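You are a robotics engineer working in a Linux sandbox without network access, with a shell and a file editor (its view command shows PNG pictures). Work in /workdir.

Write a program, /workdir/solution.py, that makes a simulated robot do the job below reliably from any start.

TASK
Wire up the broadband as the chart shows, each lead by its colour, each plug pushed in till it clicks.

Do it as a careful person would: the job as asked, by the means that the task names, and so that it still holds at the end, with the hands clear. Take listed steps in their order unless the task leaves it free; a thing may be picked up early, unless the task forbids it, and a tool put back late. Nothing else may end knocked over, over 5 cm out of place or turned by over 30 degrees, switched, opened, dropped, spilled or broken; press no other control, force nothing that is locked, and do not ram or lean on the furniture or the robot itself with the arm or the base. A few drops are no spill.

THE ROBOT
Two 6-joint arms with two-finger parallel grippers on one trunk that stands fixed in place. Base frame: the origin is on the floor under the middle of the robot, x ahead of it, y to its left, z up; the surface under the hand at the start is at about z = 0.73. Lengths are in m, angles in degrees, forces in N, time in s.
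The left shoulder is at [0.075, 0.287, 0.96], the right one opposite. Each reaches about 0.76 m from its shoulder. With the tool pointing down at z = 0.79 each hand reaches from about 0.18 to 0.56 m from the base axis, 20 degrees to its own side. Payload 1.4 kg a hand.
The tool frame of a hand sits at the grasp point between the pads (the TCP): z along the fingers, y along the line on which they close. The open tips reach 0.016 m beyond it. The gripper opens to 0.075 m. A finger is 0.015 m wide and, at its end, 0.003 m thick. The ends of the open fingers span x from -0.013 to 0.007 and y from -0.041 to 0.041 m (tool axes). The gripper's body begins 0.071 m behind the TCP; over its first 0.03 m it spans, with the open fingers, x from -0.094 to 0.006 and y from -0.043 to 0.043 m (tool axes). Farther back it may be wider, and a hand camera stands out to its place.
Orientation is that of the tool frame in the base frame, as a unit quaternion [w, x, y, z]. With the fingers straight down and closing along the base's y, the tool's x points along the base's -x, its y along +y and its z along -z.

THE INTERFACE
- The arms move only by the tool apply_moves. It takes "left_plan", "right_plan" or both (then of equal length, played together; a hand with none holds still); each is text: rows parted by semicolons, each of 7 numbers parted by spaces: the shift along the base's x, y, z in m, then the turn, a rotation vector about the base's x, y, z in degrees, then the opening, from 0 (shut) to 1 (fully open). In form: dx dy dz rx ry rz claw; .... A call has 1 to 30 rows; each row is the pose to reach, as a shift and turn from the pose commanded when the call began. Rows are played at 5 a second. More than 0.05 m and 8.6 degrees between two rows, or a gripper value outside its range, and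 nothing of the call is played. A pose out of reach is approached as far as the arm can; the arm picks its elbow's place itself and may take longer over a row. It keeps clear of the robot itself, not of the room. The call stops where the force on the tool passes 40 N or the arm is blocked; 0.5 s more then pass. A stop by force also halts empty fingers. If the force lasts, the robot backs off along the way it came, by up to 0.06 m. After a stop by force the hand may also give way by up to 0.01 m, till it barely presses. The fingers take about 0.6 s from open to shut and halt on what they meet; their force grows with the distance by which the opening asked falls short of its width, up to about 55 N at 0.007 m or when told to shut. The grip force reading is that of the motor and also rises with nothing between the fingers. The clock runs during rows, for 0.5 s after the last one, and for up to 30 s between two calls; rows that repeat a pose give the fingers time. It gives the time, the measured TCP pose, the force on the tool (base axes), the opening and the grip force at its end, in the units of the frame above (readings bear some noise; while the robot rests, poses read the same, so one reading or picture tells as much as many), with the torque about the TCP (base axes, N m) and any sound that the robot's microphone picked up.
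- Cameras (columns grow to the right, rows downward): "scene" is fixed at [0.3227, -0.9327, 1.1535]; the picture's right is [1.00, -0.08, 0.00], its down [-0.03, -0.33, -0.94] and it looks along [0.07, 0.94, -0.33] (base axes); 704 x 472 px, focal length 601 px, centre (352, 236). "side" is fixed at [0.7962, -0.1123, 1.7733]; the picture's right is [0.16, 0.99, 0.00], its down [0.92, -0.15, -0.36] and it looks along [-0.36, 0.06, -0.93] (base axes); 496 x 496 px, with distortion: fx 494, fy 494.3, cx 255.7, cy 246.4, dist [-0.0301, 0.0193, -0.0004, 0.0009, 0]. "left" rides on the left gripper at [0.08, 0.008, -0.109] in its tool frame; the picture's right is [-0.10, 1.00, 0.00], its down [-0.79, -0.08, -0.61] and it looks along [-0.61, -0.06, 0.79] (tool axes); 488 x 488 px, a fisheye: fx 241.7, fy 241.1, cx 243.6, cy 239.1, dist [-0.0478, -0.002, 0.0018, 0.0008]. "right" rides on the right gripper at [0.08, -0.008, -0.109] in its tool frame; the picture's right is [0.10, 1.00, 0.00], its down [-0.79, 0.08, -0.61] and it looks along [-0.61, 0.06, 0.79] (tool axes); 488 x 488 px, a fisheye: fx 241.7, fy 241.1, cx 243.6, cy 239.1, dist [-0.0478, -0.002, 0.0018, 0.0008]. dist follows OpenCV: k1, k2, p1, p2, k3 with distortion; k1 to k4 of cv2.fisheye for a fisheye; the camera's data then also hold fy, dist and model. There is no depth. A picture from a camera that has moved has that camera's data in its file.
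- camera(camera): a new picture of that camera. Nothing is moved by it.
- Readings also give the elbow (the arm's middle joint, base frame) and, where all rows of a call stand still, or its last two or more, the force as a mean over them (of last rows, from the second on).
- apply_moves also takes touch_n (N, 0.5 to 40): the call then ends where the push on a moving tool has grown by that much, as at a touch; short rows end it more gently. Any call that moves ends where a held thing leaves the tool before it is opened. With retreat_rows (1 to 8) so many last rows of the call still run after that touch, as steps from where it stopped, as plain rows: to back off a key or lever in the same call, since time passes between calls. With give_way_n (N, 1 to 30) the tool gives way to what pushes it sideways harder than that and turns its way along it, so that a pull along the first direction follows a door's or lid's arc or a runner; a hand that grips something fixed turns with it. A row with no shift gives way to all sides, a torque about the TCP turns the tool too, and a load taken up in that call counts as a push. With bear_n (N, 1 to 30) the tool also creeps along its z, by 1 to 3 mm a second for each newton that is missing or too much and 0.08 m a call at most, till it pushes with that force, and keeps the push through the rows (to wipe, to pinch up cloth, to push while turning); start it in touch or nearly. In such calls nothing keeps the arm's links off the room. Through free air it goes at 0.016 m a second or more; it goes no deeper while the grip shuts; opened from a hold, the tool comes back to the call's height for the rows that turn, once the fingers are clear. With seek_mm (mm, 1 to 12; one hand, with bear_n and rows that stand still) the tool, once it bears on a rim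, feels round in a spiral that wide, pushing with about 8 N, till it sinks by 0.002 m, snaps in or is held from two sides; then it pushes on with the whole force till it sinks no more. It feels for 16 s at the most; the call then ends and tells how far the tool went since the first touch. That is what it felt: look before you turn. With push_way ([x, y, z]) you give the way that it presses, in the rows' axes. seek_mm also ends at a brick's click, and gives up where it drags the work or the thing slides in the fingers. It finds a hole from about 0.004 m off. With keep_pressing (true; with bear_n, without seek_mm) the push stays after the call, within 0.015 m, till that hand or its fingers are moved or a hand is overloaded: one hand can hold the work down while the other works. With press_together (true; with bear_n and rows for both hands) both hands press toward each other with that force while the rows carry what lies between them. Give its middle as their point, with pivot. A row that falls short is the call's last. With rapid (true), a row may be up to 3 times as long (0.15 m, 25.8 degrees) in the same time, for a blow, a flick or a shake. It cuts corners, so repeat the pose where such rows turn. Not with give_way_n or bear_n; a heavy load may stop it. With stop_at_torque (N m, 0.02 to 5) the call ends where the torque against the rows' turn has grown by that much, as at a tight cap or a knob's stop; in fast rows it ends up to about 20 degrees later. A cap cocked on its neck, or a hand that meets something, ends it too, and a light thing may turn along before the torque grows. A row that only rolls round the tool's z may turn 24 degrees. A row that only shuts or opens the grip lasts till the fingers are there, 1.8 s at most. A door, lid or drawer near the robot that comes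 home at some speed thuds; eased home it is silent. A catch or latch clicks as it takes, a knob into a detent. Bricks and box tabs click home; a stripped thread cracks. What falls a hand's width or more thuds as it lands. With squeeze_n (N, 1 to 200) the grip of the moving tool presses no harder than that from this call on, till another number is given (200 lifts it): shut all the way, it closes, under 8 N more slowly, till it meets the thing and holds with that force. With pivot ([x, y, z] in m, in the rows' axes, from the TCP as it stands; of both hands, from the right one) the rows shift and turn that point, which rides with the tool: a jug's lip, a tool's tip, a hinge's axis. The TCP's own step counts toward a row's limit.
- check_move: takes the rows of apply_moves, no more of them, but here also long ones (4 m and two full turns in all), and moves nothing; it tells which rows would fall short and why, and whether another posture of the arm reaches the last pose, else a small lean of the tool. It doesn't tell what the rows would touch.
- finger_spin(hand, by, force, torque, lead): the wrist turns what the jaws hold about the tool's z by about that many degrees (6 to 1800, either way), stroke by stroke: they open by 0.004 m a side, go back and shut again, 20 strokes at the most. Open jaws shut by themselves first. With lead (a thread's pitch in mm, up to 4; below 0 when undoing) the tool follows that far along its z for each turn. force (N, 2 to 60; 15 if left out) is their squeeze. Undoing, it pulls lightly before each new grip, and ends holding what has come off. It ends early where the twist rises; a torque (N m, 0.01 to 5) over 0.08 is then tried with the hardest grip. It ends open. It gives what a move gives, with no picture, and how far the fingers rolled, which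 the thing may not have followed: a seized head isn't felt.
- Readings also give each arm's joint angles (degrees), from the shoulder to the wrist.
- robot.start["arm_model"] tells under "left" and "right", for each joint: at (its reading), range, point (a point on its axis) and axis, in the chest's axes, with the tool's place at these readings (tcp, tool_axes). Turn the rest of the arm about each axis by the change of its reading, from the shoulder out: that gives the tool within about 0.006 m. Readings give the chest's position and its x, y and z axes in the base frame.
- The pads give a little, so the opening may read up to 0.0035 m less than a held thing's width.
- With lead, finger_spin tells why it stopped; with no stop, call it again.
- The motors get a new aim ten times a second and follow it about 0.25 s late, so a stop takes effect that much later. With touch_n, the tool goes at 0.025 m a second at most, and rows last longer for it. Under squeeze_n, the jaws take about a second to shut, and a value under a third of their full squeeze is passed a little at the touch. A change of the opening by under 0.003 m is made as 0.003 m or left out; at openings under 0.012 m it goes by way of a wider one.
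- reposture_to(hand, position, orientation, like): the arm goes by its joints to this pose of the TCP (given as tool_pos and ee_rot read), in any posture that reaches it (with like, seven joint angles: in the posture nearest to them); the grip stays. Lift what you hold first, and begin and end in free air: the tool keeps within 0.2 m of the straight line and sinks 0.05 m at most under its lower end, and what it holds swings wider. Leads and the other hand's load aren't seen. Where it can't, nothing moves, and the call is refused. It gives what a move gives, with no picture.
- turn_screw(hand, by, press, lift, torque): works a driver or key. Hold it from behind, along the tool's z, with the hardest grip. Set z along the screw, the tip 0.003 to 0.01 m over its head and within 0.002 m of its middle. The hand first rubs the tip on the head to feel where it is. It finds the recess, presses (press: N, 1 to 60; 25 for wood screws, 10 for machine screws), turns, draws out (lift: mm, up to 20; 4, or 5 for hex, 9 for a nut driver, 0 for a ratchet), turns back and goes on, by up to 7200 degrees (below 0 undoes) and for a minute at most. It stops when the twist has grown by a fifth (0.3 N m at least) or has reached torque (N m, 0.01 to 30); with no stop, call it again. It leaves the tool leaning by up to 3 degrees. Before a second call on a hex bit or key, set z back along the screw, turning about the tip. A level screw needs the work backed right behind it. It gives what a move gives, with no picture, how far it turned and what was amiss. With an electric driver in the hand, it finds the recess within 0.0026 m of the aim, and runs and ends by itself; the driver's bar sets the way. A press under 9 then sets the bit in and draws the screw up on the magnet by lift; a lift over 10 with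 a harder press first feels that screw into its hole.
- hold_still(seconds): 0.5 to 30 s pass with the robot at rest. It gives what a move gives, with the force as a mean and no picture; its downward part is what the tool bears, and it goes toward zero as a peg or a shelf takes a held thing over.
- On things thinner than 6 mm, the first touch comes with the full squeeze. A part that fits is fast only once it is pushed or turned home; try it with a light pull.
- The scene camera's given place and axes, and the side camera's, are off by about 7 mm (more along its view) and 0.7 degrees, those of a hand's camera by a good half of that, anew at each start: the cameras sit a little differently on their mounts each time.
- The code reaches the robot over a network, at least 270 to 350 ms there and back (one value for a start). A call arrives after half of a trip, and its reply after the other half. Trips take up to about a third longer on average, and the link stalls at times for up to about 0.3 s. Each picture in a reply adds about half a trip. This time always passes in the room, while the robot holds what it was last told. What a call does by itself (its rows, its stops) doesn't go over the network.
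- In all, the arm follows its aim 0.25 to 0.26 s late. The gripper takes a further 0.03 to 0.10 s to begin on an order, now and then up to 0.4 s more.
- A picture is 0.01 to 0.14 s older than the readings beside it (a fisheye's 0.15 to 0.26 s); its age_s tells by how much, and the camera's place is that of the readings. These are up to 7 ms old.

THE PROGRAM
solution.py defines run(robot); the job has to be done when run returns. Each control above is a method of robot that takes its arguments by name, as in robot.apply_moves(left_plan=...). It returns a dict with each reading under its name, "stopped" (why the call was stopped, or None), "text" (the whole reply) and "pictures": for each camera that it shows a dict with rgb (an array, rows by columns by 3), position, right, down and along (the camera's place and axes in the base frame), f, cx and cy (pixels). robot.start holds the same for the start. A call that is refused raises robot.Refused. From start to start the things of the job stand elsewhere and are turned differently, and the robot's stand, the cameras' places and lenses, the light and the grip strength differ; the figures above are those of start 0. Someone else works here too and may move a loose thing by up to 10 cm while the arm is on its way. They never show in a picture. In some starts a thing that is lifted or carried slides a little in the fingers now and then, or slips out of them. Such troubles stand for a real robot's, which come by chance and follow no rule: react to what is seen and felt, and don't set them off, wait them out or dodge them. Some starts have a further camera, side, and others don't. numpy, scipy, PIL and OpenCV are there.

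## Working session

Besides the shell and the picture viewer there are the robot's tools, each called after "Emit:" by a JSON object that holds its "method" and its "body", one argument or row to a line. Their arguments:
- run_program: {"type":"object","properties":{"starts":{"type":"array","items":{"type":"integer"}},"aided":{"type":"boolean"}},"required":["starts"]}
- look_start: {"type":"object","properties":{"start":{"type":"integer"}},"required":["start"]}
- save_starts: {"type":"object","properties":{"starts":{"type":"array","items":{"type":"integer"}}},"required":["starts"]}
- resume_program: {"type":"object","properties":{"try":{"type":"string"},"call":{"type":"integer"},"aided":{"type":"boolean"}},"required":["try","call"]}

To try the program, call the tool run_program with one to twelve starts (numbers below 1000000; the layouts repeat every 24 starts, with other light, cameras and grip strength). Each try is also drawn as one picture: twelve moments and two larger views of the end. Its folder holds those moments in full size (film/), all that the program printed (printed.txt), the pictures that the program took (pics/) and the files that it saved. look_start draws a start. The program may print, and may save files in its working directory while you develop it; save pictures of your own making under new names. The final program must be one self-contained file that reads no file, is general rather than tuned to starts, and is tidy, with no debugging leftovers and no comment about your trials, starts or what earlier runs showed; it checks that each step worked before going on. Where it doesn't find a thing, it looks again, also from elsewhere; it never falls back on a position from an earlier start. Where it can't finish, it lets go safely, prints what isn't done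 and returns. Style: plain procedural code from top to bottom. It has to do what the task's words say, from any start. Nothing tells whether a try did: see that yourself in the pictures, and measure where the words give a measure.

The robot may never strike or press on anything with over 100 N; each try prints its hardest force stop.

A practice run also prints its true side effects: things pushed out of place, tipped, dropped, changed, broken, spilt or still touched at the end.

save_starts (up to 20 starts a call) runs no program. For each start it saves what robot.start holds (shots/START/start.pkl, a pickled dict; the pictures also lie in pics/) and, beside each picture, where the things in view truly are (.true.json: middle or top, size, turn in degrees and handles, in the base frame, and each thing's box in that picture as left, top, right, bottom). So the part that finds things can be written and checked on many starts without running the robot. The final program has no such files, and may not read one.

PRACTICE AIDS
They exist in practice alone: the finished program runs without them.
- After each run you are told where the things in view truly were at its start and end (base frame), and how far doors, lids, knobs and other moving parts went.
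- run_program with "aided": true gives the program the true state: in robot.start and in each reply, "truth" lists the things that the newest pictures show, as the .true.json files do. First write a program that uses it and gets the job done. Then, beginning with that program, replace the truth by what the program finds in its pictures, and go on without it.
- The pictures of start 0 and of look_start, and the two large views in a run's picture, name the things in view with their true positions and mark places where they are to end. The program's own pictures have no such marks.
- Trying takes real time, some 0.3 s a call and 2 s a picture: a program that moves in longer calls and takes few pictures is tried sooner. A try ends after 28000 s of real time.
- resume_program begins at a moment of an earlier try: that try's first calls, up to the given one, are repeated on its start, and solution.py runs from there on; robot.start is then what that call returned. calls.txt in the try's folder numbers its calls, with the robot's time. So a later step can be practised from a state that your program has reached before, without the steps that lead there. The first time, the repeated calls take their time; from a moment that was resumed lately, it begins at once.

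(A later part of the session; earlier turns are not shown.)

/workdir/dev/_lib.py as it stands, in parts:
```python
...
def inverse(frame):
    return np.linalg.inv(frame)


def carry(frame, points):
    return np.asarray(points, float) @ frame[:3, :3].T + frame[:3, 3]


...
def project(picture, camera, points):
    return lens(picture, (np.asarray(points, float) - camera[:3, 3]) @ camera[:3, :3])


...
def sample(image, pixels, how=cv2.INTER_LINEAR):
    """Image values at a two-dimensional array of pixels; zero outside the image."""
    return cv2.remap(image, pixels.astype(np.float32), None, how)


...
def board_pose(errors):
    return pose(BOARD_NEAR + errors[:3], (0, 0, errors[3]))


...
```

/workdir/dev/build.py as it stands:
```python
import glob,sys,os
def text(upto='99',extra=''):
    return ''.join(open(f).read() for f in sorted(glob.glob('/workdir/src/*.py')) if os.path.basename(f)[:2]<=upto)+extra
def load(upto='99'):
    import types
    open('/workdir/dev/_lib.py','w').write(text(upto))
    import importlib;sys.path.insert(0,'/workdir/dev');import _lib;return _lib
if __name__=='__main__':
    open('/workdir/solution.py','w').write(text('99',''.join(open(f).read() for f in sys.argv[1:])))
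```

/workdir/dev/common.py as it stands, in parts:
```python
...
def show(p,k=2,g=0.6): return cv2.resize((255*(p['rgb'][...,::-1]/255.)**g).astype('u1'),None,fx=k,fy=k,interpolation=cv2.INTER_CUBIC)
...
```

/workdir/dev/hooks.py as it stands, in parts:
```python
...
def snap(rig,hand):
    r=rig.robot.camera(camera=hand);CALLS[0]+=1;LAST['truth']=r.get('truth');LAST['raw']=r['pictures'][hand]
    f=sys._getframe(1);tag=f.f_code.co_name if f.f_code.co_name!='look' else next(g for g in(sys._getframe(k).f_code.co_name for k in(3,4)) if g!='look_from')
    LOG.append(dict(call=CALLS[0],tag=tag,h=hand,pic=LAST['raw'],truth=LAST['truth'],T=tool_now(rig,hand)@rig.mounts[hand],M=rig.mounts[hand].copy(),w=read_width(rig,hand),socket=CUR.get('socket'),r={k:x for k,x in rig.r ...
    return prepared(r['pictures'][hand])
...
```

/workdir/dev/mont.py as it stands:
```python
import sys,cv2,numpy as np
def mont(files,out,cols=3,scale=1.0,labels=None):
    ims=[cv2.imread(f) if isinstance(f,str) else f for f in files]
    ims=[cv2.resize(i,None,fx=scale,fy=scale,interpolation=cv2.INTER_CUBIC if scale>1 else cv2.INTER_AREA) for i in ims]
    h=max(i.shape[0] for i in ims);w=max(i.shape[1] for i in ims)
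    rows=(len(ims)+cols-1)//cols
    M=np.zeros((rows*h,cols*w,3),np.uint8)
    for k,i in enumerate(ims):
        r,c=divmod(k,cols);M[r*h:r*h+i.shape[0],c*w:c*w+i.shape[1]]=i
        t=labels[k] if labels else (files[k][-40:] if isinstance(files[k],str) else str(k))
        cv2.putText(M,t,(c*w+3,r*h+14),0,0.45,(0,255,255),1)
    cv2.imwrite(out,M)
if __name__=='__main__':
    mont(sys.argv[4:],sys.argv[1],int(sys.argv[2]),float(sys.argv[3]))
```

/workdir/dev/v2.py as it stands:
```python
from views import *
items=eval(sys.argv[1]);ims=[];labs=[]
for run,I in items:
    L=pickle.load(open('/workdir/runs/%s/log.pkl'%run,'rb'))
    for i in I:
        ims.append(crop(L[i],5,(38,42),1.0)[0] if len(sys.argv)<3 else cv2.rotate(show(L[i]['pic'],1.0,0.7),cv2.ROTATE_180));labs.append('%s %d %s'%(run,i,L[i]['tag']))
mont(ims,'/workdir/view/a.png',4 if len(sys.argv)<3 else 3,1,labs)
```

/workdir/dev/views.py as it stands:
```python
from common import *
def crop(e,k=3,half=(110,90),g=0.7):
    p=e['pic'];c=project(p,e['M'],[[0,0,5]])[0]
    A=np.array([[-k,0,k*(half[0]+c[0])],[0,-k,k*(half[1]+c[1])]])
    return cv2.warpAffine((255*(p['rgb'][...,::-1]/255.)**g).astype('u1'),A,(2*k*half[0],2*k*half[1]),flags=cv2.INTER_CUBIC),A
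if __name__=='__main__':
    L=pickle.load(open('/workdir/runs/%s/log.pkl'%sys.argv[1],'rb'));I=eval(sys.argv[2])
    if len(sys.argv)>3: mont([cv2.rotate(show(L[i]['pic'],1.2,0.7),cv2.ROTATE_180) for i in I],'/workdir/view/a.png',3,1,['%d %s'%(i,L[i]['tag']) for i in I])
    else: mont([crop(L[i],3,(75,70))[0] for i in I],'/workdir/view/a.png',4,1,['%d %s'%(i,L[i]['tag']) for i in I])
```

```bash
cd /workdir && grep -v "^\[.*\]   mv\|ORDER" runs/019_start40/log.txt | awk -F'[][ ]' '$2>=289 && $2<=360' | cut -c1-250; grep "mv press" runs/019_start40/log.txt | awk -F'[][ ]' '$2>=289 && $2<=360' | cut -c1-400
```

```text
[289 480s] ==== RESULT blue ('ROUTER', 'LAN') shifted
[289 480s] ==== WIRE blue ('ROUTER', 'LAN') [-212.   32.] -60
[291 483s] LOOK #78 look left marks 8 tool [-184.05   31.05  133.4 ] corr [-0.55  0.18  0.53 -0.11 -0.03 -0.36] sd [0.53 0.94 1.12 0.06 0.27 0.09]
[291 483s] INSPECT #78 left True [-242.   33.] -111 true-est nose [ 1.44 -1.73 -1.26] pitch/yaw [ 4. -0.] covers [('red', 100.5)]
[293 489s] LOOK #79 look left marks 3 tool [-238.02   39.79   99.52] corr [-0.24 -0.56 -0.86  0.63  0.25 -0.13] sd [1.73 1.69 1.39 0.19 0.34 0.27]
[297 496s] GRIP left width 14.1 pitch 36 off [0.16 0.55 0.84]
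[301 505s] LOOK #80 look left marks 15 tool [-61.71  87.    64.52] corr [-0.25  0.84  1.06 -0.92 -0.42 -0.04] sd [0.15 0.19 0.27 0.03 0.14 0.04]
[301 505s] HELD #80 score 7.5 fit (1.0 0.5 3) true (2.1 -1.8 4)
[304 509s] LOOK #81 look left marks 13 tool [-46.46  88.82  56.24] corr [-0.29  1.2  -0.48  0.04  0.17 -0.16] sd [0.18 0.22 0.22 0.03 0.1  0.06]
[306 511s] LOOK #82 look left marks 18 tool [-40.4   85.62  61.28] corr [-0.24 -1.28  0.35  0.05 -0.06 -0.19] sd [0.17 0.2  0.2  0.03 0.1  0.05]
[308 513s] LOOK #83 look left marks 15 tool [-39.85  86.83  56.81] corr [-0.19 -0.02  0.32 -0.    0.1   0.02] sd [0.18 0.21 0.2  0.03 0.1  0.06]
[309 518s] PRESS RJ45 False [16.2  0.4  0.3] 22 went [ 9.5 -0.7  1.8] true nose (-3.1 1.0 -1.7) tilt 4
[311 524s] PRESS RJ45 False [0 0 0] 28 went [0.  0.  0.3] 
[312 529s] PRESS RJ45 False [-9.2  0.   0. ] -16 went [-1.  -0.5 -1. ] 
[314 531s] LOOK #84 look left marks 16 tool [-29.64  85.86  59.86] corr [ 3.81  1.46 -0.48 -0.06 -0.58  0.52] sd [0.13 0.15 0.18 0.03 0.1  0.04]
[314 531s] HELD #84 score 6.0 fit (-0.1 4.8 -5) true (2.8 4.7 -7)
[317 535s] LOOK #85 look left marks 15 tool [-53.61  85.64  54.85] corr [-3.65 -1.29 -0.06 -0.02  0.47 -0.41] sd [0.17 0.22 0.23 0.03 0.11 0.05]
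[319 537s] LOOK #86 look left marks 15 tool [-41.03  89.15  54.86] corr [ 0.39  1.29  0.2  -0.03  0.03  0.2 ] sd [0.17 0.2  0.2  0.03 0.11 0.05]
[321 539s] LOOK #87 look left marks 15 tool [-38.57  87.77  54.96] corr [ 0.13 -0.42 -0.01  0.09  0.08 -0.1 ] sd [0.16 0.2  0.2  0.03 0.1  0.05]
[322 544s] PRESS RJ45 False [15.8 -1.   0.6] 22 went [ 1.6  0.9 -4.6] true nose (-2.1 2.0 -2.0) tilt 0
[324 550s] PRESS RJ45 False [0 0 0] 28 went [-0.1 -0.9 -0.1] 
[326 552s] LOOK #88 look left marks 15 tool [-57.36  85.79  61.53] corr [ 0.01 -0.94 -0.07  0.01 -0.07  0.14] sd [0.14 0.18 0.26 0.03 0.13 0.04]
[326 552s] HELD #88 score 7.0 fit (0.9 4.6 -4) true (3.4 3.5 -6)
[329 556s] LOOK #89 look left marks 15 tool [-44.26  86.87  59.23] corr [ 0.19  1.45  0.02  0.07  0.05 -0.07] sd [0.17 0.2  0.21 0.03 0.1  0.05]
[331 558s] LOOK #90 look left marks 17 tool [-41.45  86.1   57.77] corr [-0.32 -0.57  0.02  0.01 -0.01 -0.02] sd [0.17 0.19 0.2  0.03 0.1  0.05]
[333 560s] LOOK #91 look left marks 16 tool [-39.48  85.12  56.08] corr [ 0.03 -0.62  0.24 -0.11 -0.02 -0.13] sd [0.16 0.19 0.2  0.03 0.1  0.05]
[334 566s] PRESS RJ45 True [15.5  2.   1. ] 22 went [14.2  1.9  0.6] true nose (-2.1 -1.0 -0.1) tilt -2
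[338 570s] LOOK #92 look left marks 21 tool [-40.67  89.28  98.99] corr [-0.29  0.83 -0.32  0.02 -0.04  0.06] sd [0.15 0.13 0.17 0.02 0.09 0.04]
[338 570s] HOME? #92 LAN [0.8 7. ] true-est nose [-0.25  0.    0.44
[338 570s] ==== RESULT blue ('ROUTER', 'LAN') home
[338 570s] ==== WIRE red ('TELEPHONE', 'LINE') [-80. 265.] 40
[340 573s] LOOK #93 look left marks 9 tool [-47.93 260.55 135.18] corr [ 1.23 -1.68  1.7  -0.08 -0.32  0.54] sd [0.4  0.37 0.41 0.09 0.16 0.06]
[340 573s] INSPECT #93 left True [-79. 267.] 39 true-est nose [-0.57  0.17 -0.5 ] pitch/yaw [ 0. -0.] covers []
[342 577s] LOOK #94 look left marks 10 tool [-87.51 263.49  98.12] corr [-0.63  0.75  0.32 -0.   -0.06 -0.37] sd [0.27 0.4  0.35 0.07 0.14 0.14]
[346 584s] GRIP left width 14.1 pitch 36 off [-0.27 -0.5   1.43]
[350 590s] LOOK #95 look left marks 13 tool [-61.59 318.55  64.15] corr [ 0.49 -1.81  0.48 -0.24  0.12 -0.01] sd [0.35 0.21 0.29 0.06 0.15 0.08]
[350 590s] HELD #95 score 6.9 fit (0.0 -0.2 0) true (-1.6 -1.2 0)
[353 594s] LOOK #96 look left marks 6 tool [-47.   321.87  57.58] corr [-0.85  0.17  0.07  0.04  0.13  0.03] sd [0.43 0.32 0.29 0.06 0.15 0.14]
[355 596s] LOOK #97 look left marks 4 tool [-39.66 321.79  59.36] corr [-0.16  1.69  0.39 -0.09  0.12  0.03] sd [0.42 0.36 0.3  0.07 0.16 0.15]
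[357 599s] LOOK #98 look left marks 7 tool [-37.97 318.99  57.05] corr [-0.16  0.   -0.4  -0.05 -0.    0.01] sd [0.41 0.3  0.26 0.07 0.15 0.15]
[358 604s] PRESS RJ45 True [14.4  1.   0.1] 22 went [14.9  2.3  1. ] true nose (-4.1 0.0 -1.0) tilt 0
[309 518s]   mv press l 21 [16.12  0.11  0.23 -0.    0.    0.  ] short [ 6.72  0.91 -1.77  0.07 -1.19 -0.24] F [-5.4  0.5  3.5] w 14.1/0 g51  
[310 523s]   mv press l 26 [ 0.  0.  0. -0. -0. -0.] short [ 0.3  -0.1  -0.4   0.15 -0.83 -0.1 ] F [-0.5 -0.6 -1.8] w 14.1/0 g51  ['stopped in row 17 (left hand): the arm was blocked; the commanded pose is now the measured one']
[311 524s]   mv press l 5 [0. 0. 0. 0. 0. 0.] short [-0.3   0.1   0.   -0.    0.14  0.  ] F [ 0.8 -0.4  1.6] w 14.1/0 g51  
[312 529s]   mv press l 18 [-9.12  0.14  0.02 -0.    0.   -0.  ] short [-8.22  0.64  1.42  0.65  1.9  -0.61] F [ 3.4 -0.6 -3.7] w 14.1/0 g51  
[322 544s]   mv press l 21 [15.73 -1.18  0.61  0.    0.   -0.  ] short [14.33 -2.08  4.61 -0.99 -2.47  0.64] F [-4.6  0.2  1.4] w 14.1/0 g51  
[323 548s]   mv press l 26 [ 0.  0.  0.  0.  0. -0.] short [22.   -5.6   3.2  -0.93 -5.95 -0.27] F [-7.7  2.5  0.1] w 14.1/0 g51  ['stopped in row 17 (left hand): the arm was blocked; the commanded pose is now the measured one']
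[324 550s]   mv press l 5 [0. 0. 0. 0. 0. 0.] short [-21.9    6.5   -3.2    1.37   5.14  -0.27] F [-1.2 -0.3  0.7] w 14.1/0 g51  
[334 566s]   mv press l 21 [15.37  1.73  0.98 -0.    0.    0.  ] short [ 1.27  0.13  0.48  0.25 -0.33 -0.06] F [-2.1  0.9 -1.2] w 14.1/0 g52  ['heard: snap']
[358 604s]   mv press l 21 [14.42  1.01  0.04  0.    0.    0.  ] short [-0.48 -1.29 -0.86 -0.    0.03 -0.  ] F [ 0.8 -0.5 -2.9] w 14.1/0 g52  ['heard: snap']
```

```bash
cd /workdir/dev && cat > t_x.py <<'E'
import pickle,sys,numpy as np
np.set_printoptions(precision=1,suppress=True,linewidth=200)
L=pickle.load(open('/workdir/runs/%s/log.pkl'%sys.argv[1],'rb'))
for i in eval(sys.argv[3]):
    e=L[i]
    for t in e['truth']:
        if t['name']==sys.argv[2]+' plug': print(i,e['call'],np.array(t['centre'])*1000,t['yaw'],t['tilt'],{k:v for k,v in t.items() if k not in('name','centre','yaw','tilt','box','boxes')})
E
python t_x.py 019_start34 yellow "[19,22,23,24,25,98,111,139]"; python t_x.py 019_start40 blue "[80,83,84,87,88,91,92]"; python v2.py "[('019_start34',[22,23,24]),('019_start40',[83,84,87])]" full
```

```text
19 67 [459. 124. 736.] -64.0 90 {'size': [0.015, 0.013, 0.051], 'foot_top_z': [0.73, 0.743]}
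19 67 [559.  64. 778.] -90.0 69 {'size': [0.015, 0.013, 0.051], 'foot_top_z': [0.763, 0.793]}
22 74 [465. 141. 736.] -34.0 90 {'size': [0.015, 0.013, 0.051], 'foot_top_z': [0.73, 0.743]}
22 74 [635.  67. 775.] -90.0 90 {'size': [0.015, 0.013, 0.051], 'foot_top_z': [0.768, 0.782]}
23 80 [465. 144. 736.] -28.0 90 {'size': [0.015, 0.013, 0.051], 'foot_top_z': [0.73, 0.743]}
23 80 [644.  65. 777.] -89.0 86 {'size': [0.015, 0.013, 0.051], 'foot_top_z': [0.769, 0.786]}
24 91 [487. 206. 736.] -38.0 90 {'size': [0.015, 0.013, 0.051], 'foot_top_z': [0.73, 0.743]}
24 91 [643.  64. 775.] -86.0 92 {'size': [0.015, 0.013, 0.051], 'foot_top_z': [0.767, 0.783]}
25 93 [487. 206. 736.] -38.0 90 {'size': [0.015, 0.013, 0.051], 'foot_top_z': [0.73, 0.743]}
25 93 [643.  64. 775.] -86.0 92 {'size': [0.015, 0.013, 0.051], 'foot_top_z': [0.767, 0.783]}
98 361 [547. 215. 776.] -90.0 90 {'size': [0.015, 0.013, 0.051], 'foot_top_z': [0.769, 0.783]}
98 361 [643.  64. 775.] -86.0 92 {'size': [0.015, 0.013, 0.051], 'foot_top_z': [0.768, 0.783]}
111 424 [547. 215. 776.] -90.0 90 {'size': [0.015, 0.013, 0.051], 'foot_top_z': [0.769, 0.783]}
111 424 [643.  64. 775.] -86.0 92 {'size': [0.015, 0.013, 0.051], 'foot_top_z': [0.768, 0.783]}
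139 558 [547. 215. 776.] -90.0 90 {'size': [0.015, 0.013, 0.051], 'foot_top_z': [0.769, 0.783]}
139 558 [649.  65. 776.] -90.0 90 {'size': [0.015, 0.013, 0.051], 'foot_top_z': [0.769, 0.783]}
80 301 [497. -77. 776.] -90.0 91 {'size': [0.015, 0.013, 0.051], 'foot_top_z': [0.769, 0.783]}
80 301 [457. 158. 780.] -90.0 67 {'size': [0.015, 0.013, 0.051], 'foot_top_z': [0.764, 0.796]}
83 308 [497. -76. 776.] -90.0 91 {'size': [0.015, 0.013, 0.051], 'foot_top_z': [0.769, 0.783]}
83 308 [483. 158. 776.] -90.0 86 {'size': [0.015, 0.013, 0.051], 'foot_top_z': [0.768, 0.785]}
84 314 [497. -76. 776.] -91.0 90 {'size': [0.015, 0.013, 0.051], 'foot_top_z': [0.769, 0.783]}
84 314 [492. 157. 778.] -89.0 85 {'size': [0.015, 0.013, 0.051], 'foot_top_z': [0.769, 0.786]}
87 321 [497. -76. 776.] -91.0 90 {'size': [0.015, 0.013, 0.051], 'foot_top_z': [0.769, 0.783]}
87 321 [484. 159. 774.] -90.0 90 {'size': [0.015, 0.013, 0.051], 'foot_top_z': [0.767, 0.781]}
88 326 [497. -76. 776.] -91.0 90 {'size': [0.015, 0.013, 0.051], 'foot_top_z': [0.769, 0.783]}
88 326 [462. 157. 777.] -89.0 73 {'size': [0.015, 0.013, 0.051], 'foot_top_z': [0.763, 0.791]}
91 333 [497. -76. 776.] -91.0 90 {'size': [0.015, 0.013, 0.051], 'foot_top_z': [0.769, 0.783]}
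91 333 [484. 156. 775.] -90.0 92 {'size': [0.015, 0.013, 0.051], 'foot_top_z': [0.768, 0.783]}
92 338 [497. -76. 776.] -91.0 90 {'size': [0.015, 0.013, 0.051], 'foot_top_z': [0.769, 0.783]}
92 338 [497. 157. 776.] -90.0 91 {'size': [0.015, 0.013, 0.051], 'foot_top_z': [0.769, 0.783]}
```

View /workdir/view/a.png

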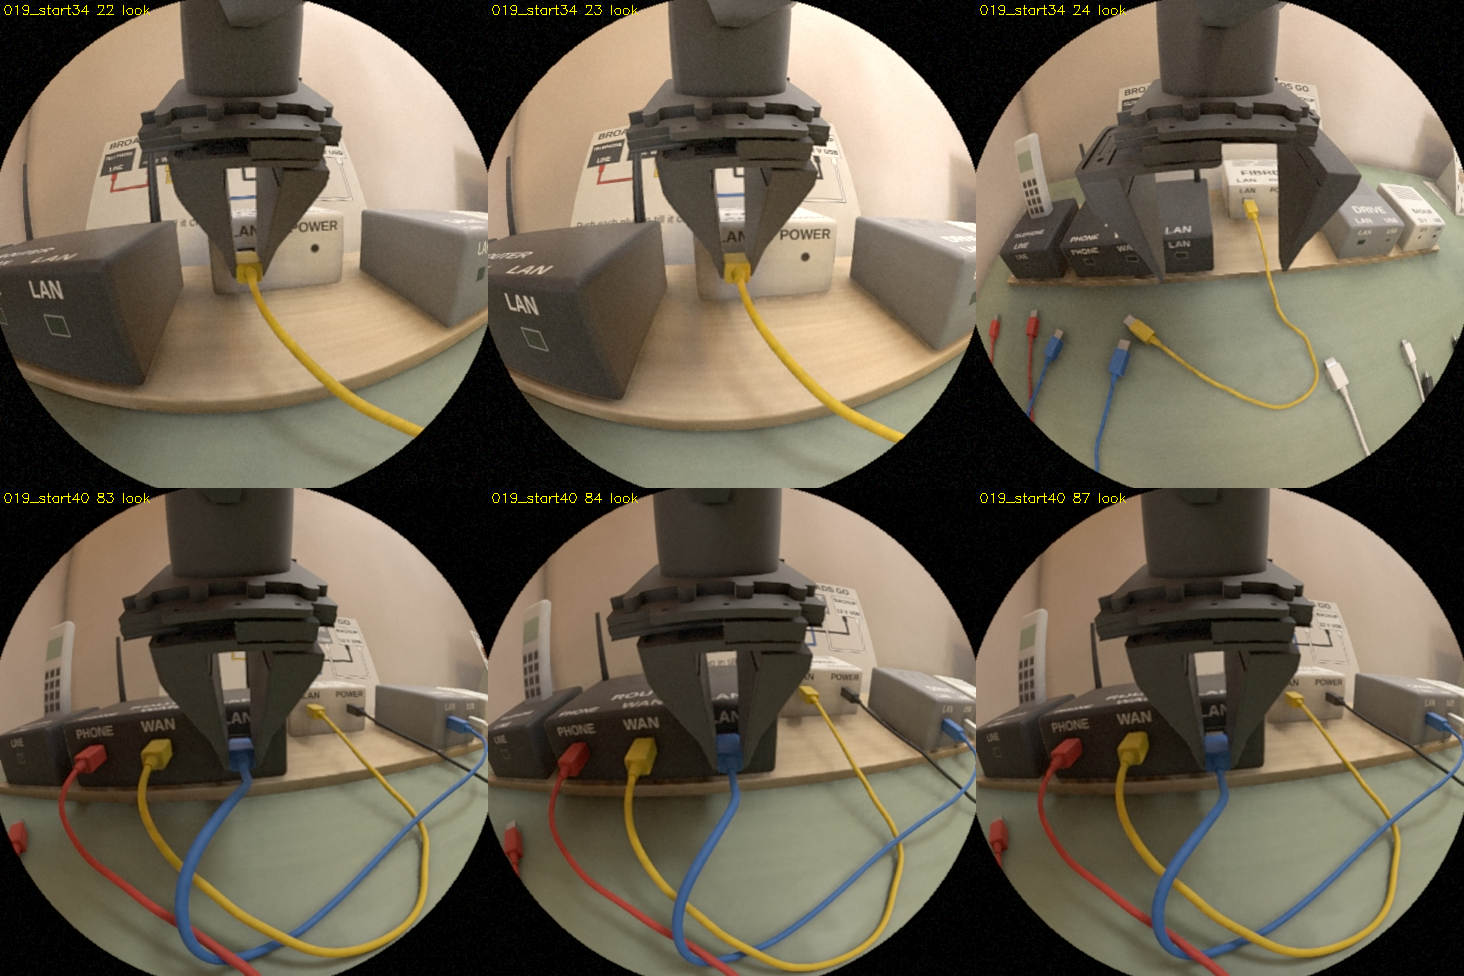

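```bash
cd /workdir/dev && cat common.py | head -30; cat > t_edge.py <<'E'
from common import *
import glob
ims=[];labs=[]
for d in sorted(glob.glob('/workdir/runs/01[789]_*')):
    L=pickle.load(open(d+'/log.pkl','rb'))
    e=[e for e in L if e['tag'] in('survey',)][2];rig=SimpleNamespace(**e['state']);B=board_pose(rig.errors)
    xs=np.arange(120,420,1.);ys=np.arange(-450,250,1.)
    P=carry(inverse(B),np.stack(np.broadcast_arrays(xs[:,None],ys[None],730),-1))
    im=(255*(sample(e['pic']['rgb'].astype('f4'),project(e['pic'],e['T'],P))/255)**0.7).astype('u1')[...,::-1].copy()
    for x in (200,250,300): im[x-120,::4]=(0,0,255)
    ims.append(im[::-1,::-1].copy());labs.append(d[-12:]+' %.0f'%B[0,3])
mont(ims,'/workdir/view/a.png',4,0.6,labs)
E
python t_edge.py
```

```text
import sys;sys.path.insert(0,'/workdir/dev')
import build,pickle,time,glob,os,numpy as np,cv2
from mont import mont
import camlib
L_=build.load()
from _lib import *
def nominal(h):
    s=1 if h=='left' else -1
    al=np.array([-0.6092,-0.0595*s,0.7908]);ri=np.array([-0.0973*s,0.9953,0.0005]);
    R=np.array([ri,np.cross(al,ri),al]).T;u,_,v=np.linalg.svd(R)
    T=np.eye(4);T[:3,:3]=u@v;T[:3,3]=[80.2,7.9*s,-109];return T
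def readcam(p):
    T=camlib.camT(p);T[:3,3]*=1000;return T
def show(p,k=2,g=0.6): return cv2.resize((255*(p['rgb'][...,::-1]/255.)**g).astype('u1'),None,fx=k,fy=k,interpolation=cv2.INTER_CUBIC)
def dots(im,uv,c=(0,0,255),k=2,r=1):
    for u in np.reshape(uv,(-1,2)): cv2.circle(im,tuple((((u+0.5)*k-0.5)*16).round().astype(int).tolist()),int(r*16),c,-1,cv2.LINE_AA,4)Traceback (most recent call last):
  File "/workdir/dev/t_edge.py", line 6, in <module>
    e=[e for e in L if e['tag'] in('survey',)][2];rig=SimpleNamespace(**e['state']);B=board_pose(rig.errors)
      ~~~~~~~~~~~~~~~~~~~~~~~~~~~~~~~~~~~~~~~~^^^
IndexError: list index out of range
```

View /workdir/view/a.png

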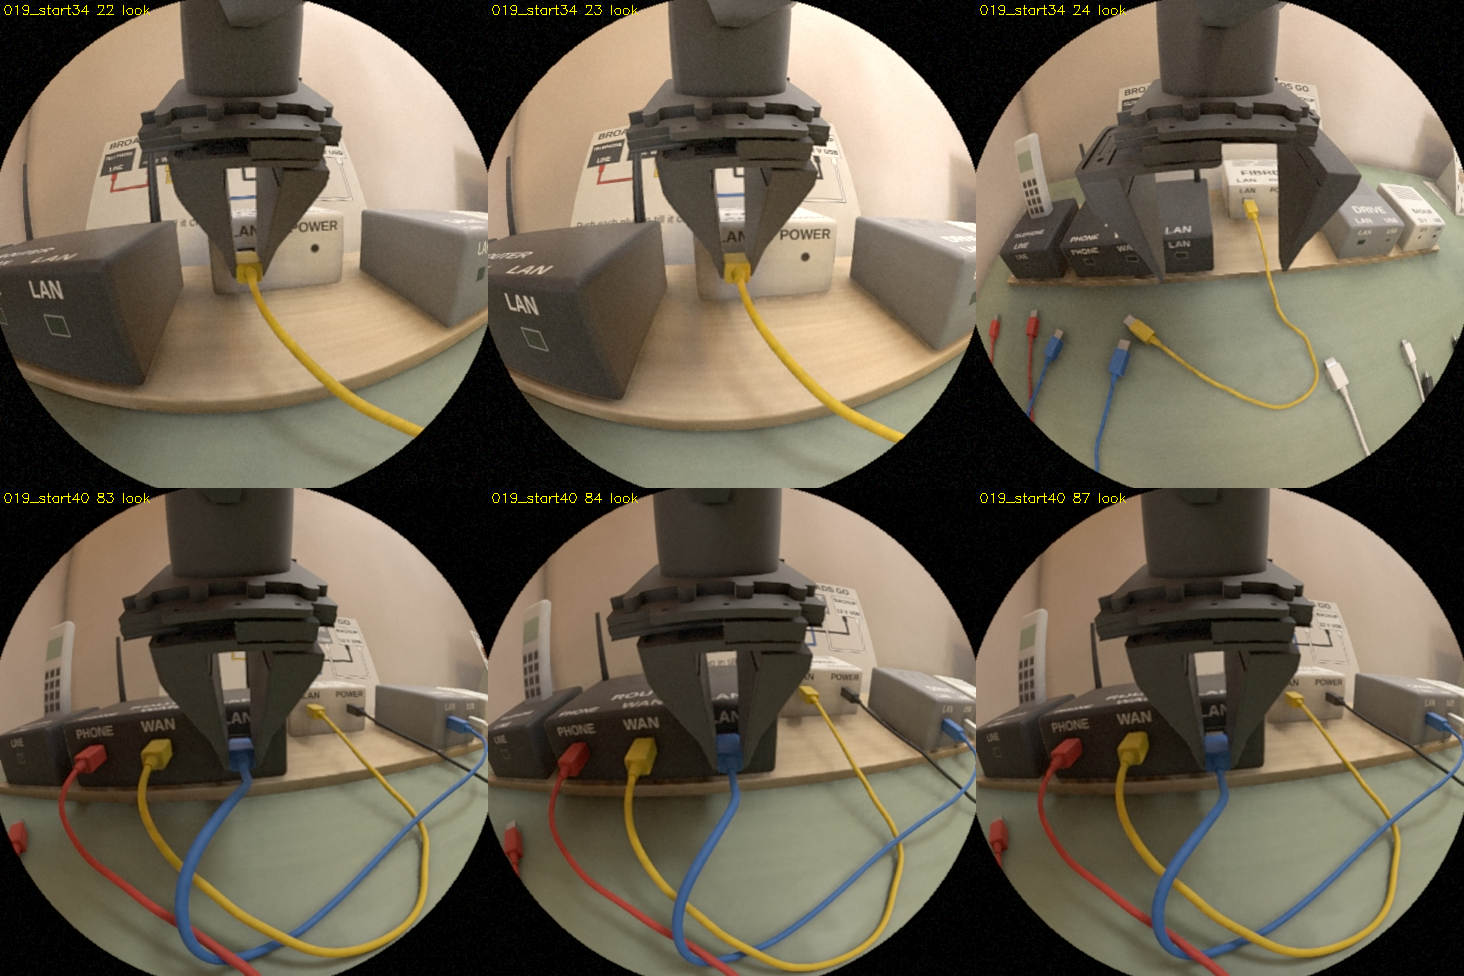

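```bash
cd /workdir/dev && sed -i "s/e=\[e for e in L if e\['tag'\] in('survey',)\]\[2\]/e=L[10]/" t_edge.py && python t_edge.py && sed -i "s/tag=f.f_code.co_name if f.f_code.co_name!='look' else next(g for g in(sys._getframe(k).f_code.co_name for k in(3,4)) if g!='look_from')/tag=next(g for g in(sys._getframe(k).f_code.co_name for k in range(1,6)) if g not in('look','look_from'))/" hooks.py && grep -c "range(1,6)" hooks.py
```

```text
1
```

View /workdir/view/a.png

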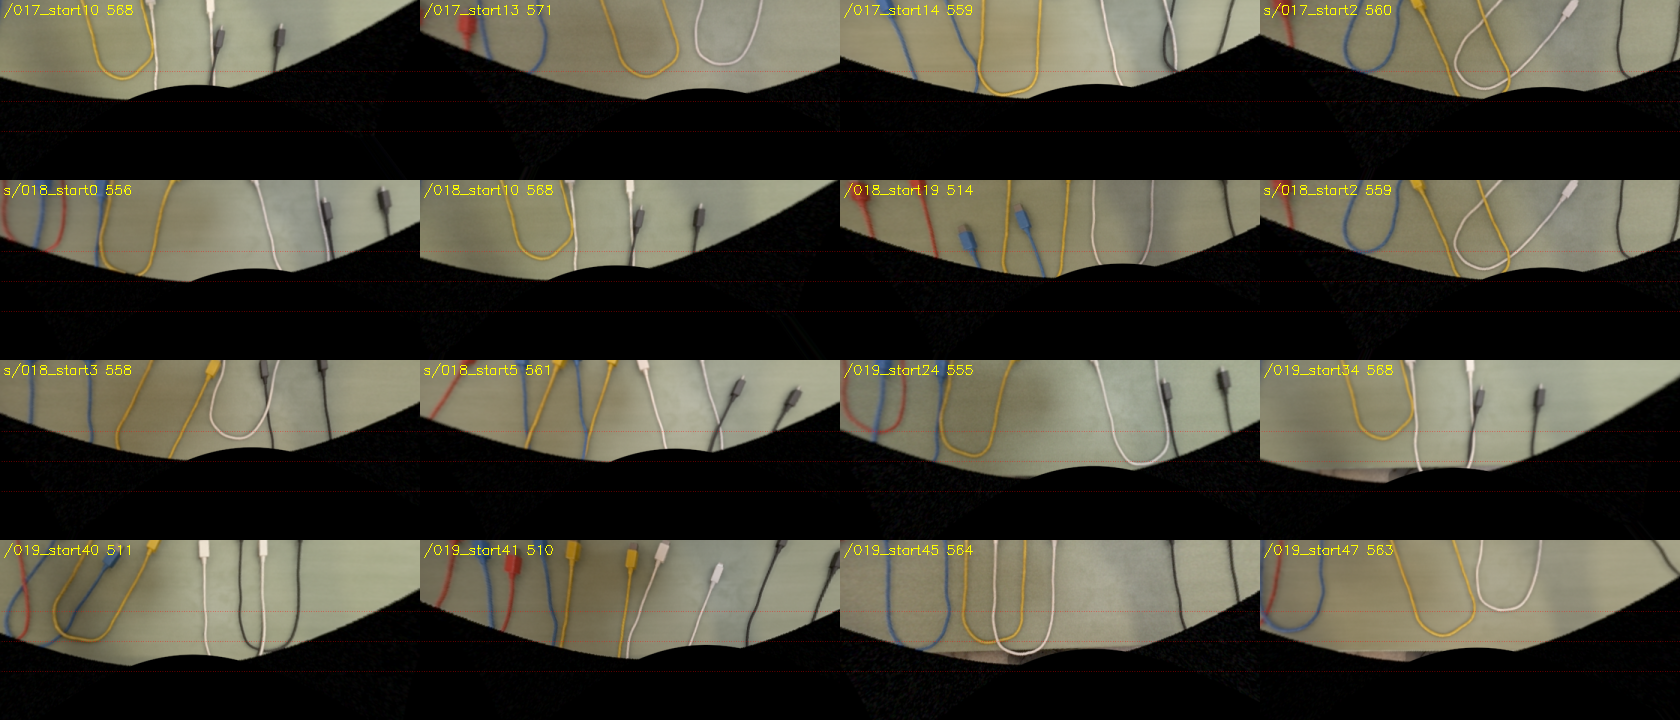

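```bash
cd /workdir/dev && cat > t_edge.py <<'E'
from common import *
import glob
ims=[];labs=[]
for d in sorted(glob.glob('/workdir/runs/01[5789]_*')):
    L=pickle.load(open(d+'/log.pkl','rb'))
    C=[e for e in L[8:] if e.get('n',0)>=4]
    def score(e):
        P=np.array([[-350,y,0] for y in range(-400,400,20)]);px=project(e['pic'],e['T'],P)
        return ((np.hypot(*(px-244).T)<250)&(px[:,1]>0)&(px[:,1]<488)).sum()
    e=max(C,key=score)
    xs=np.arange(-400,-200,1.);ys=np.arange(-450,450,1.5)
    P=np.stack(np.broadcast_arrays(xs[:,None],ys[None],0),-1)
    im=(255*(sample(e['pic']['rgb'].astype('f4'),project(e['pic'],e['T'],P))/255)**0.7).astype('u1')[...,::-1].copy()
    for x in (-330,): im[x+400,::8]=(0,0,255)
    ims.append(im[::-1,::-1].copy());labs.append(d[-12:])
mont(ims,'/workdir/view/a.png',4,0.7,labs)
E
python t_edge.py
```

```text
(no output)
```

View /workdir/view/a.png

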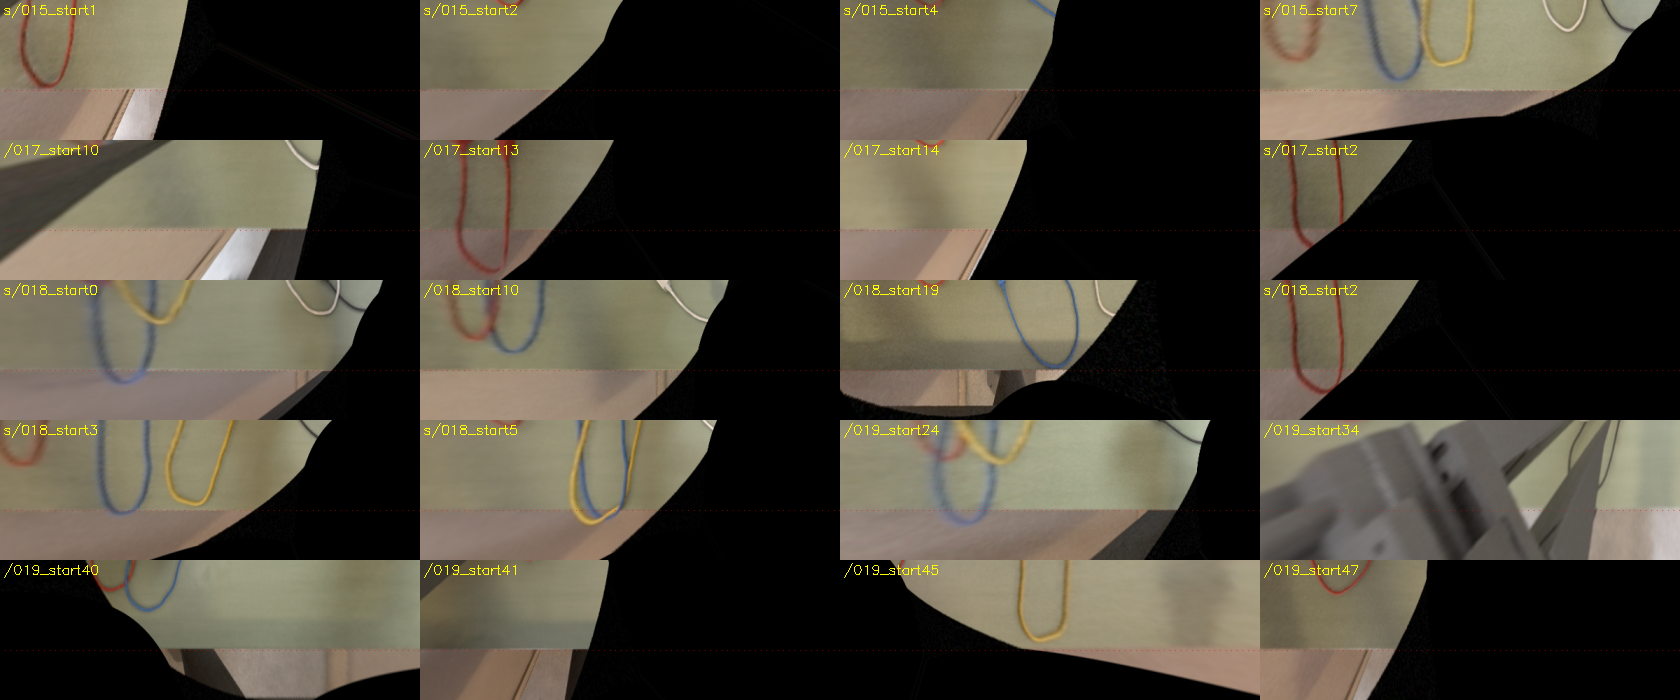

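```bash
cd /workdir && grep -v "ORDER\|LOOK" runs/019_start47/log.txt | awk -F'[][ ]' '$2>=288 && $2<=360' | grep -v "mv look_from\|mv rise\|mv let_go\|set_grip" | cut -c1-250; grep -v "ORDER" runs/019_start24/log.txt | awk -F'[][ ]' '$2>=229 && $2<=242' | cut -c1-250; cd dev; python - <<'E'
from common import *
from views import *
ims=[cv2.imread('/workdir/runs/019_start47/site_%03d.png'%i) for i in (80,82,84,86)]
L=pickle.load(open('/workdir/runs/019_start24/log.pkl','rb'))
ims+=[cv2.rotate(show(L[i]['pic'],1.0,0.7),cv2.ROTATE_180) for i in (63,65,66,67)]
mont(ims,'/workdir/view/a.png',4,0.9)
E
```

```text
[288 461s] HOME? #79 LAN [-0.2  6.5] true-est nose [-0.25  0.3   0.  
[288 461s] ==== RESULT yellow ('FIBRE', 'LAN') home
[288 461s] ==== WIRE black ('FIBRE', 'POWER') [ -66. -376.] 34
[291 468s]   mv park l 10 [-187.79  373.9    78.13   -0.49   29.88   -0.02] short [-0.39  0.   -3.87  0.06  0.24 -0.5 ] F [-1.2 -0.8 -0.7] w 31.0/31 g0  
[293 470s] INSPECT #80 right True [ -69. -373.] -56 true-est nose [-0.79 -2.87  0.  ] pitch/yaw [ 0. -2.] covers [('white', 247.5)]
[293 470s] SHIFTS 354 ('right', '[ -69. -373.] -56', 23, array([ -90.41, -360.62,   37.1 ]), '[ -90. -361.] -25')
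[296 477s]   mv set_astride r 4 [ -0.68   0.36 -57.74   0.42   0.06  -0.27] short [-1.08 -0.04 -2.14  0.22  0.42 -0.01] F [ 2.3 -0.1  0.1] w 23.0/23 g0  
[297 478s]   mv set_astride r 2 [ -1.03  -0.05 -18.2    0.22   0.42  -0.01] short [ 1.77 -0.25  1.1  -0.35 -0.45 -0.01] F [-2.   0.2  0.3] w 23.0/23 g0  
[298 480s]   mv set_astride r 4 [ 1.8  -0.26 -9.44 -0.35 -0.45 -0.01] short [-0.6   0.14 -2.64 -0.14  0.21 -0.01] F [1.  0.2 2. ] w 23.0/23 g0  
[299 481s] GRIP right width 11.2 pitch 0 off [1.11 0.18 1.26]
[300 482s]   mv shift_plug r 2 [-1.17 -0.14 20.85 -0.09  0.32 -0.11] short [ 2.63 -0.84  9.05 -0.35 -0.71 -0.12] F [ 0.5  0.7 -1.2] w 11.2/0 g59  
[301 485s]   mv shift_plug r 7 [-18.15  10.87   9.03   0.52  -1.22  30.87] short [-2.15  2.27 -2.37  0.15  0.5   0.56] F [ 2.8 -0.7 -0.6] w 11.2/0 g60  
[302 486s]   mv shift_plug r 4 [ -2.09   2.26 -22.45   0.01   0.51   0.57] short [-2.59 -0.14 -6.45  0.09  0.38  0.2 ] F [-0.8  0.3  1.1] w 10.9/0 g60  
[305 491s] ==== RESULT black ('FIBRE', 'POWER') shifted
[305 491s] ==== WIRE black ('FIBRE', 'POWER') [ -90. -361.] -25
[307 493s] INSPECT #82 right True [ -89. -365.] -71 true-est nose [-0.39 -2.45  0.  ] pitch/yaw [ 0. -2.] covers [('white', 262.5)]
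[307 493s] SHIFTS 359 ('right', '[ -89. -365.] -71', 23, array([-106.13, -340.92,   38.34]), '[-102. -343.] -25')
[310 501s]   mv set_astride r 5 [ -1.27  -1.41 -60.83   0.21   0.09  -0.66] short [-1.07  0.49 -3.13  0.31  0.37  0.14] F [-0.5  1.8  0.1] w 22.7/23 g0  
[311 502s]   mv set_astride r 2 [ -1.01   0.49 -19.23   0.31   0.36   0.14] short [ 1.19  0.49  0.67 -0.14  0.11  0.09] F [-1.8  1.6  0.8] w 22.7/23 g0  
[312 504s]   mv set_astride r 4 [ 1.21  0.48 -9.9  -0.14  0.11  0.09] short [ 1.11 -0.22 -2.6  -0.02 -0.12  0.12] F [-1.   0.   1.9] w 22.7/23 g0  
[313 506s] GRIP right width 11.2 pitch 14 off [-0.01  0.44  1.28]
[314 507s]   mv shift_plug r 2 [-0.06 -0.41 20.85 -0.13  0.1  -0.  ] short [ 3.24 -0.71  8.85 -0.09 -1.05  0.06] F [ 0.8  0.5 -1.5] w 10.9/0 g60  
[315 509s]   mv shift_plug r 9 [-10.68  17.19   8.61   1.39  -1.57  46.11] short [-2.28  1.09 -1.59  0.12  0.63  0.44] F [-0.8  0.  -1.1] w 10.9/0 g60  
[316 511s]   mv shift_plug r 4 [ -2.21   1.09 -21.73  -0.14   0.6    0.45] short [-1.41  0.79 -4.73 -0.26  0.38  0.08] F [ 4.5 -0.5 -2.3] w 10.9/0 g60  
[319 516s] ==== RESULT black ('FIBRE', 'POWER') shifted
[319 516s] ==== WIRE black ('FIBRE', 'POWER') [-102. -343.] -25
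[321 518s] INSPECT #84 right True [ -95. -349.] -70 true-est nose [-0.3  -2.61  0.  ] pitch/yaw [ 0. -2.] covers [('white', 57.5)]
[321 518s] SHIFTS 271 ('right', '[ -89. -365.] -70', 23, array([-106.19, -341.71,   20.34]), '[-117. -337.] -25')
[324 526s]   mv set_astride r 4 [ -0.14  -2.07 -55.07  -0.42  -0.56  -0.63] short [-1.34  0.43 -4.97  0.23  0.73  0.06] F [0.6 0.3 0.3] w 22.7/23 g0  
[325 527s]   mv set_astride r 3 [ -1.29   0.43 -21.07   0.23   0.73   0.05] short [1.11 0.33 1.13 0.04 0.04 0.12] F [-1.7  0.6  0.3] w 22.7/23 g0  
[326 529s]   mv set_astride r 4 [ 1.14  0.33 -9.43  0.04  0.04  0.12] short [ 0.64  0.23 -2.23  0.01 -0.23 -0.01] F [-1.   0.1  2.5] w 22.7/23 g0  
[327 530s] GRIP right width 11.2 pitch 14 off [ 0.17 -0.24  0.81]
[328 532s]   mv shift_plug r 2 [-0.17  0.23  3.2  -0.02 -0.08 -0.03] short [-0.27  0.13  3.   -0.02 -0.08 -0.03] F [-0.4 -0.5  0.2] w 10.9/0 g60  
[329 534s]   mv shift_plug r 9 [-14.15  18.09   2.75   0.98  -0.66  45.03] short [-0.05  1.19  2.25  0.01 -0.07  0.39] F [ 2.2 -0.1 -1. ] w 10.9/0 g60  
[330 536s]   mv shift_plug r 2 [-0.04  1.19  0.24  0.03 -0.07  0.39] short [ 1.06 -1.01  0.34  0.22 -0.01 -0.18] F [-4.1 -0.3  0.4] w 10.9/0 g60  
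[333 541s] ==== RESULT black ('FIBRE', 'POWER') shifted
[333 541s] ==== WIRE black ('FIBRE', 'POWER') [-117. -337.] -25
[335 543s] INSPECT #86 right True [-111. -338.] -79 true-est nose [-0.06 -0.89  0.  ] pitch/yaw [0. 1.] covers [('white', 269.5)]
[335 543s] SHIFTS 460 ('right', '[-111. -338.] -79', 23, array([-135.86, -337.54,   37.1 ]), '[-136. -338.] -25')
[338 551s]   mv set_astride r 4 [  0.67  -1.49 -55.71   0.15  -0.06  -0.73] short [-1.73  0.91 -3.71  0.26  0.44 -0.15] F [0.  1.  0.3] w 22.7/23 g0  
[339 552s]   mv set_astride r 2 [ -1.68   0.91 -19.8    0.26   0.44  -0.15] short [ 0.72  0.21 -0.   -0.16 -0.11  0.33] F [-1.5  1.2  2. ] w 22.7/23 g0  
[340 554s]   mv set_astride r 4 [  0.75   0.2  -10.57  -0.16  -0.11   0.33] short [-0.55 -0.6  -2.17 -0.11  0.14  0.17] F [-1.   0.3  1.9] w 22.7/23 g0  
[341 555s] GRIP right width 10.9 pitch 0 off [1.08 0.42 0.59]
[342 556s]   mv shift_plug r 2 [-1.12 -0.39 21.58 -0.13  0.31  0.18] short [ 4.18 -1.39  6.98 -0.16 -0.84  0.16] F [ 0.6 -0.6 -1. ] w 10.9/0 g60  
[343 559s]   mv shift_plug r 11 [-19.83  -2.9    7.24   1.46  -1.69  54.13] short [-3.23  1.9  -1.46  0.11  0.27 -0.02] F [ 5.4 -0.9 -2.1] w 11.2/0 g60  
[344 561s]   mv shift_plug r 4 [ -3.17   1.89 -21.58  -0.02   0.28  -0.02] short [-1.37 -0.11 -3.68  0.13  0.49 -0.27] F [-1.  -1.2  0.9] w 10.9/0 g60  
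[347 566s] ==== RESULT black ('FIBRE', 'POWER') shifted
[347 566s] ==== WIRE black ('FIBRE', 'POWER') [-136. -338.] -25
[349 568s] INSPECT #88 right True [-128. -347.] -83 true-est nose [-0.51 -1.33  0.  ] pitch/yaw [0. 0.] covers [('white', 44.5)]
[352 576s]   mv set_astride r 5 [  0.05   0.38 -60.08  -0.44  -0.25  -0.12] short [-1.75 -0.52 -0.88  0.04  0.09 -0.24] F [ 0.3 -1.3  1.5] w 27.8/28 g0  
[353 577s]   mv set_astride r 2 [ -1.72  -0.51 -17.     0.04   0.09  -0.24] short [ 1.18  0.49  0.2   0.09 -0.4   0.29] F [-1.3 -0.3  1. ] w 27.8/28 g0  
[354 579s]   mv set_astride r 4 [  1.2    0.49 -10.38   0.09  -0.4    0.29] short [-1.7  -0.61 -3.58  0.21  0.45  0.22] F [-1.4 -1.2  3. ] w 27.8/28 g1  
[355 580s] GRIP right width 10.9 pitch 42 off [1.7  0.41 2.11]
[357 587s]   mv push_home r 16 [ 91.92 275.93   7.77  16.16  15.86  81.86] short [-0.28  1.83 -4.63 -0.11  0.32  0.5 ] F [-3.2 -2.9 -0.7] w 10.9/0 g60  
[358 588s]   mv push_home r 3 [34.33  1.55 -4.76 -0.13  0.12  0.55] short [-0.47 -2.55 -0.26 -0.05 -0.11 -0.48] F [ 4.6  2.2 -0.2] w 10.9/0 g60  
[359 590s]   mv push_home r 4 [ -0.23  -2.42 -39.11  -0.05  -0.11  -0.48] short [-2.33 -1.22 -3.91 -0.14  0.23 -0.03] F [0.6 0.6 0.5] w 10.9/0 g59  
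[360 590s] HELD #90 score 7.9 fit (-0.0 -0.4 1) true (-0.8 -0.8 0)
[229 374s]   mv let_go l 6 [ 2.94  1.19 69.22 -0.06 -0.49  0.33] short [ 0.84  2.69 -1.58  0.82 -0.09  0.22] F [ 1.2 -1.7  0. ] w 40.0/40 g0  
[229 374s] ==== RESULT blue ('ROUTER', 'LAN') shifted
[229 374s] ==== WIRE blue ('ROUTER', 'LAN') [-177.  107.] 25
[230 376s]   mv look_from l 6 [ 38.1    3.56  27.98  -2.22  12.81 -24.5 ] short [-0.    1.56 -1.92  0.16  0.47 -0.21] F [-1.8  0.7 -0.1] w 75.0/75 g0  
[231 376s] LOOK #65 look left marks 10 tool [-148.03  103.37  130.78] corr [-0.78 -1.84 -1.12 -0.09  0.08 -0.34] sd [0.45 0.39 0.76 0.05 0.23 0.06]
[231 376s] INSPECT #65 left True [-180.  131.] 87 true-est nose [0.72 1.91 0.5 ] pitch/yaw [ 0. -0.] covers [('yellow', 95.5)]
[232 379s]   mv rise l 2 [-0.11  0.05 19.24 -0.    0.   -0.  ] short [ 1.69 -1.65  5.64 -0.36 -0.68  0.  ] F [ 0.3  0.8 -0.4] w 75.0/75 g0  
[233 381s]   mv park l 7 [-52.88 266.96  76.12   0.32 -15.33   0.15] short [-3.48  2.76 -2.08 -0.11  0.32 -0.2 ] F [0.4 0.1 0.1] w 75.0/75 g0  
[234 385s]   mv look_from r 16 [  17.67  501.75 -117.9    13.1   -20.52   85.81] short [ 0.57 -0.05 -2.4   0.21  0.17  0.22] F [-2.6 -3.4  0. ] w 31.0/31 g0  
[235 385s] LOOK #66 look right marks 1 tool [-181.4   122.26  102.4 ] corr [ 0.  0.  0.  0. -0. -0.] sd [2.16 1.71 1.77 0.34 0.5  0.43]
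[236 388s]   mv set_astride r 5 [ -8.64 -23.89 -61.99  -0.11  -0.02   2.24] short [ 0.86 -0.49 -0.69 -0.21  0.2  -0.2 ] F [ 0.9 -0.2  0.3] w 31.0/31 g0  
[237 390s]   mv set_astride r 2 [  1.08  -0.27 -16.84  -0.22   0.19  -0.2 ] short [ 1.68  1.83  2.06  0.61 -0.43  0.02] F [-0.9  0.2 -0.2] w 31.0/31 g0  
[238 391s]   mv set_astride r 4 [ 1.81  1.97 -8.54  0.61 -0.43  0.02] short [-2.39 -2.23 -2.84 -0.57  0.35 -0.14] F [-0.3 -0.4  0.5] w 31.0/31 g0  
[239 393s]   mv set_grip r 2 [0. 0. 0. 0. 0. 0.] short [ 0.5   0.5   0.6   0.17 -0.28 -0.19] F [-0.4 -0.9 -0.1] w 0.0/0 g43  
[239 393s] GRIP right width 0.0 pitch 36 off [1.93 1.83 0.65]
[240 394s]   mv set_grip r 2 [0. 0. 0. 0. 0. 0.] short [-0.2  -0.2   0.1  -0.1   0.2   0.16] F [0.  1.  0.3] w 13.0/13 g0  
[241 396s]   mv let_go r 3 [-0.22 -0.24 18.18  0.   -0.    0.  ] short [ 1.58  1.96  4.98  0.36 -0.31 -0.11] F [ 0.1  0.6 -1.3] w 13.0/13 g0  
[242 398s]   mv let_go r 6 [ 0.63  0.99 70.65  0.36 -0.31 -0.11] short [-0.17  0.19  0.55  0.18 -0.13 -0.13] F [ 0.6 -0.6 -0.2] w 40.0/40 g0  
[242 398s] ==== RESULT blue ('ROUTER', 'LAN') not gripped
[242 398s] ==== WIRE red ('ROUTER', 'PHONE') [-76. 124.] 16
```

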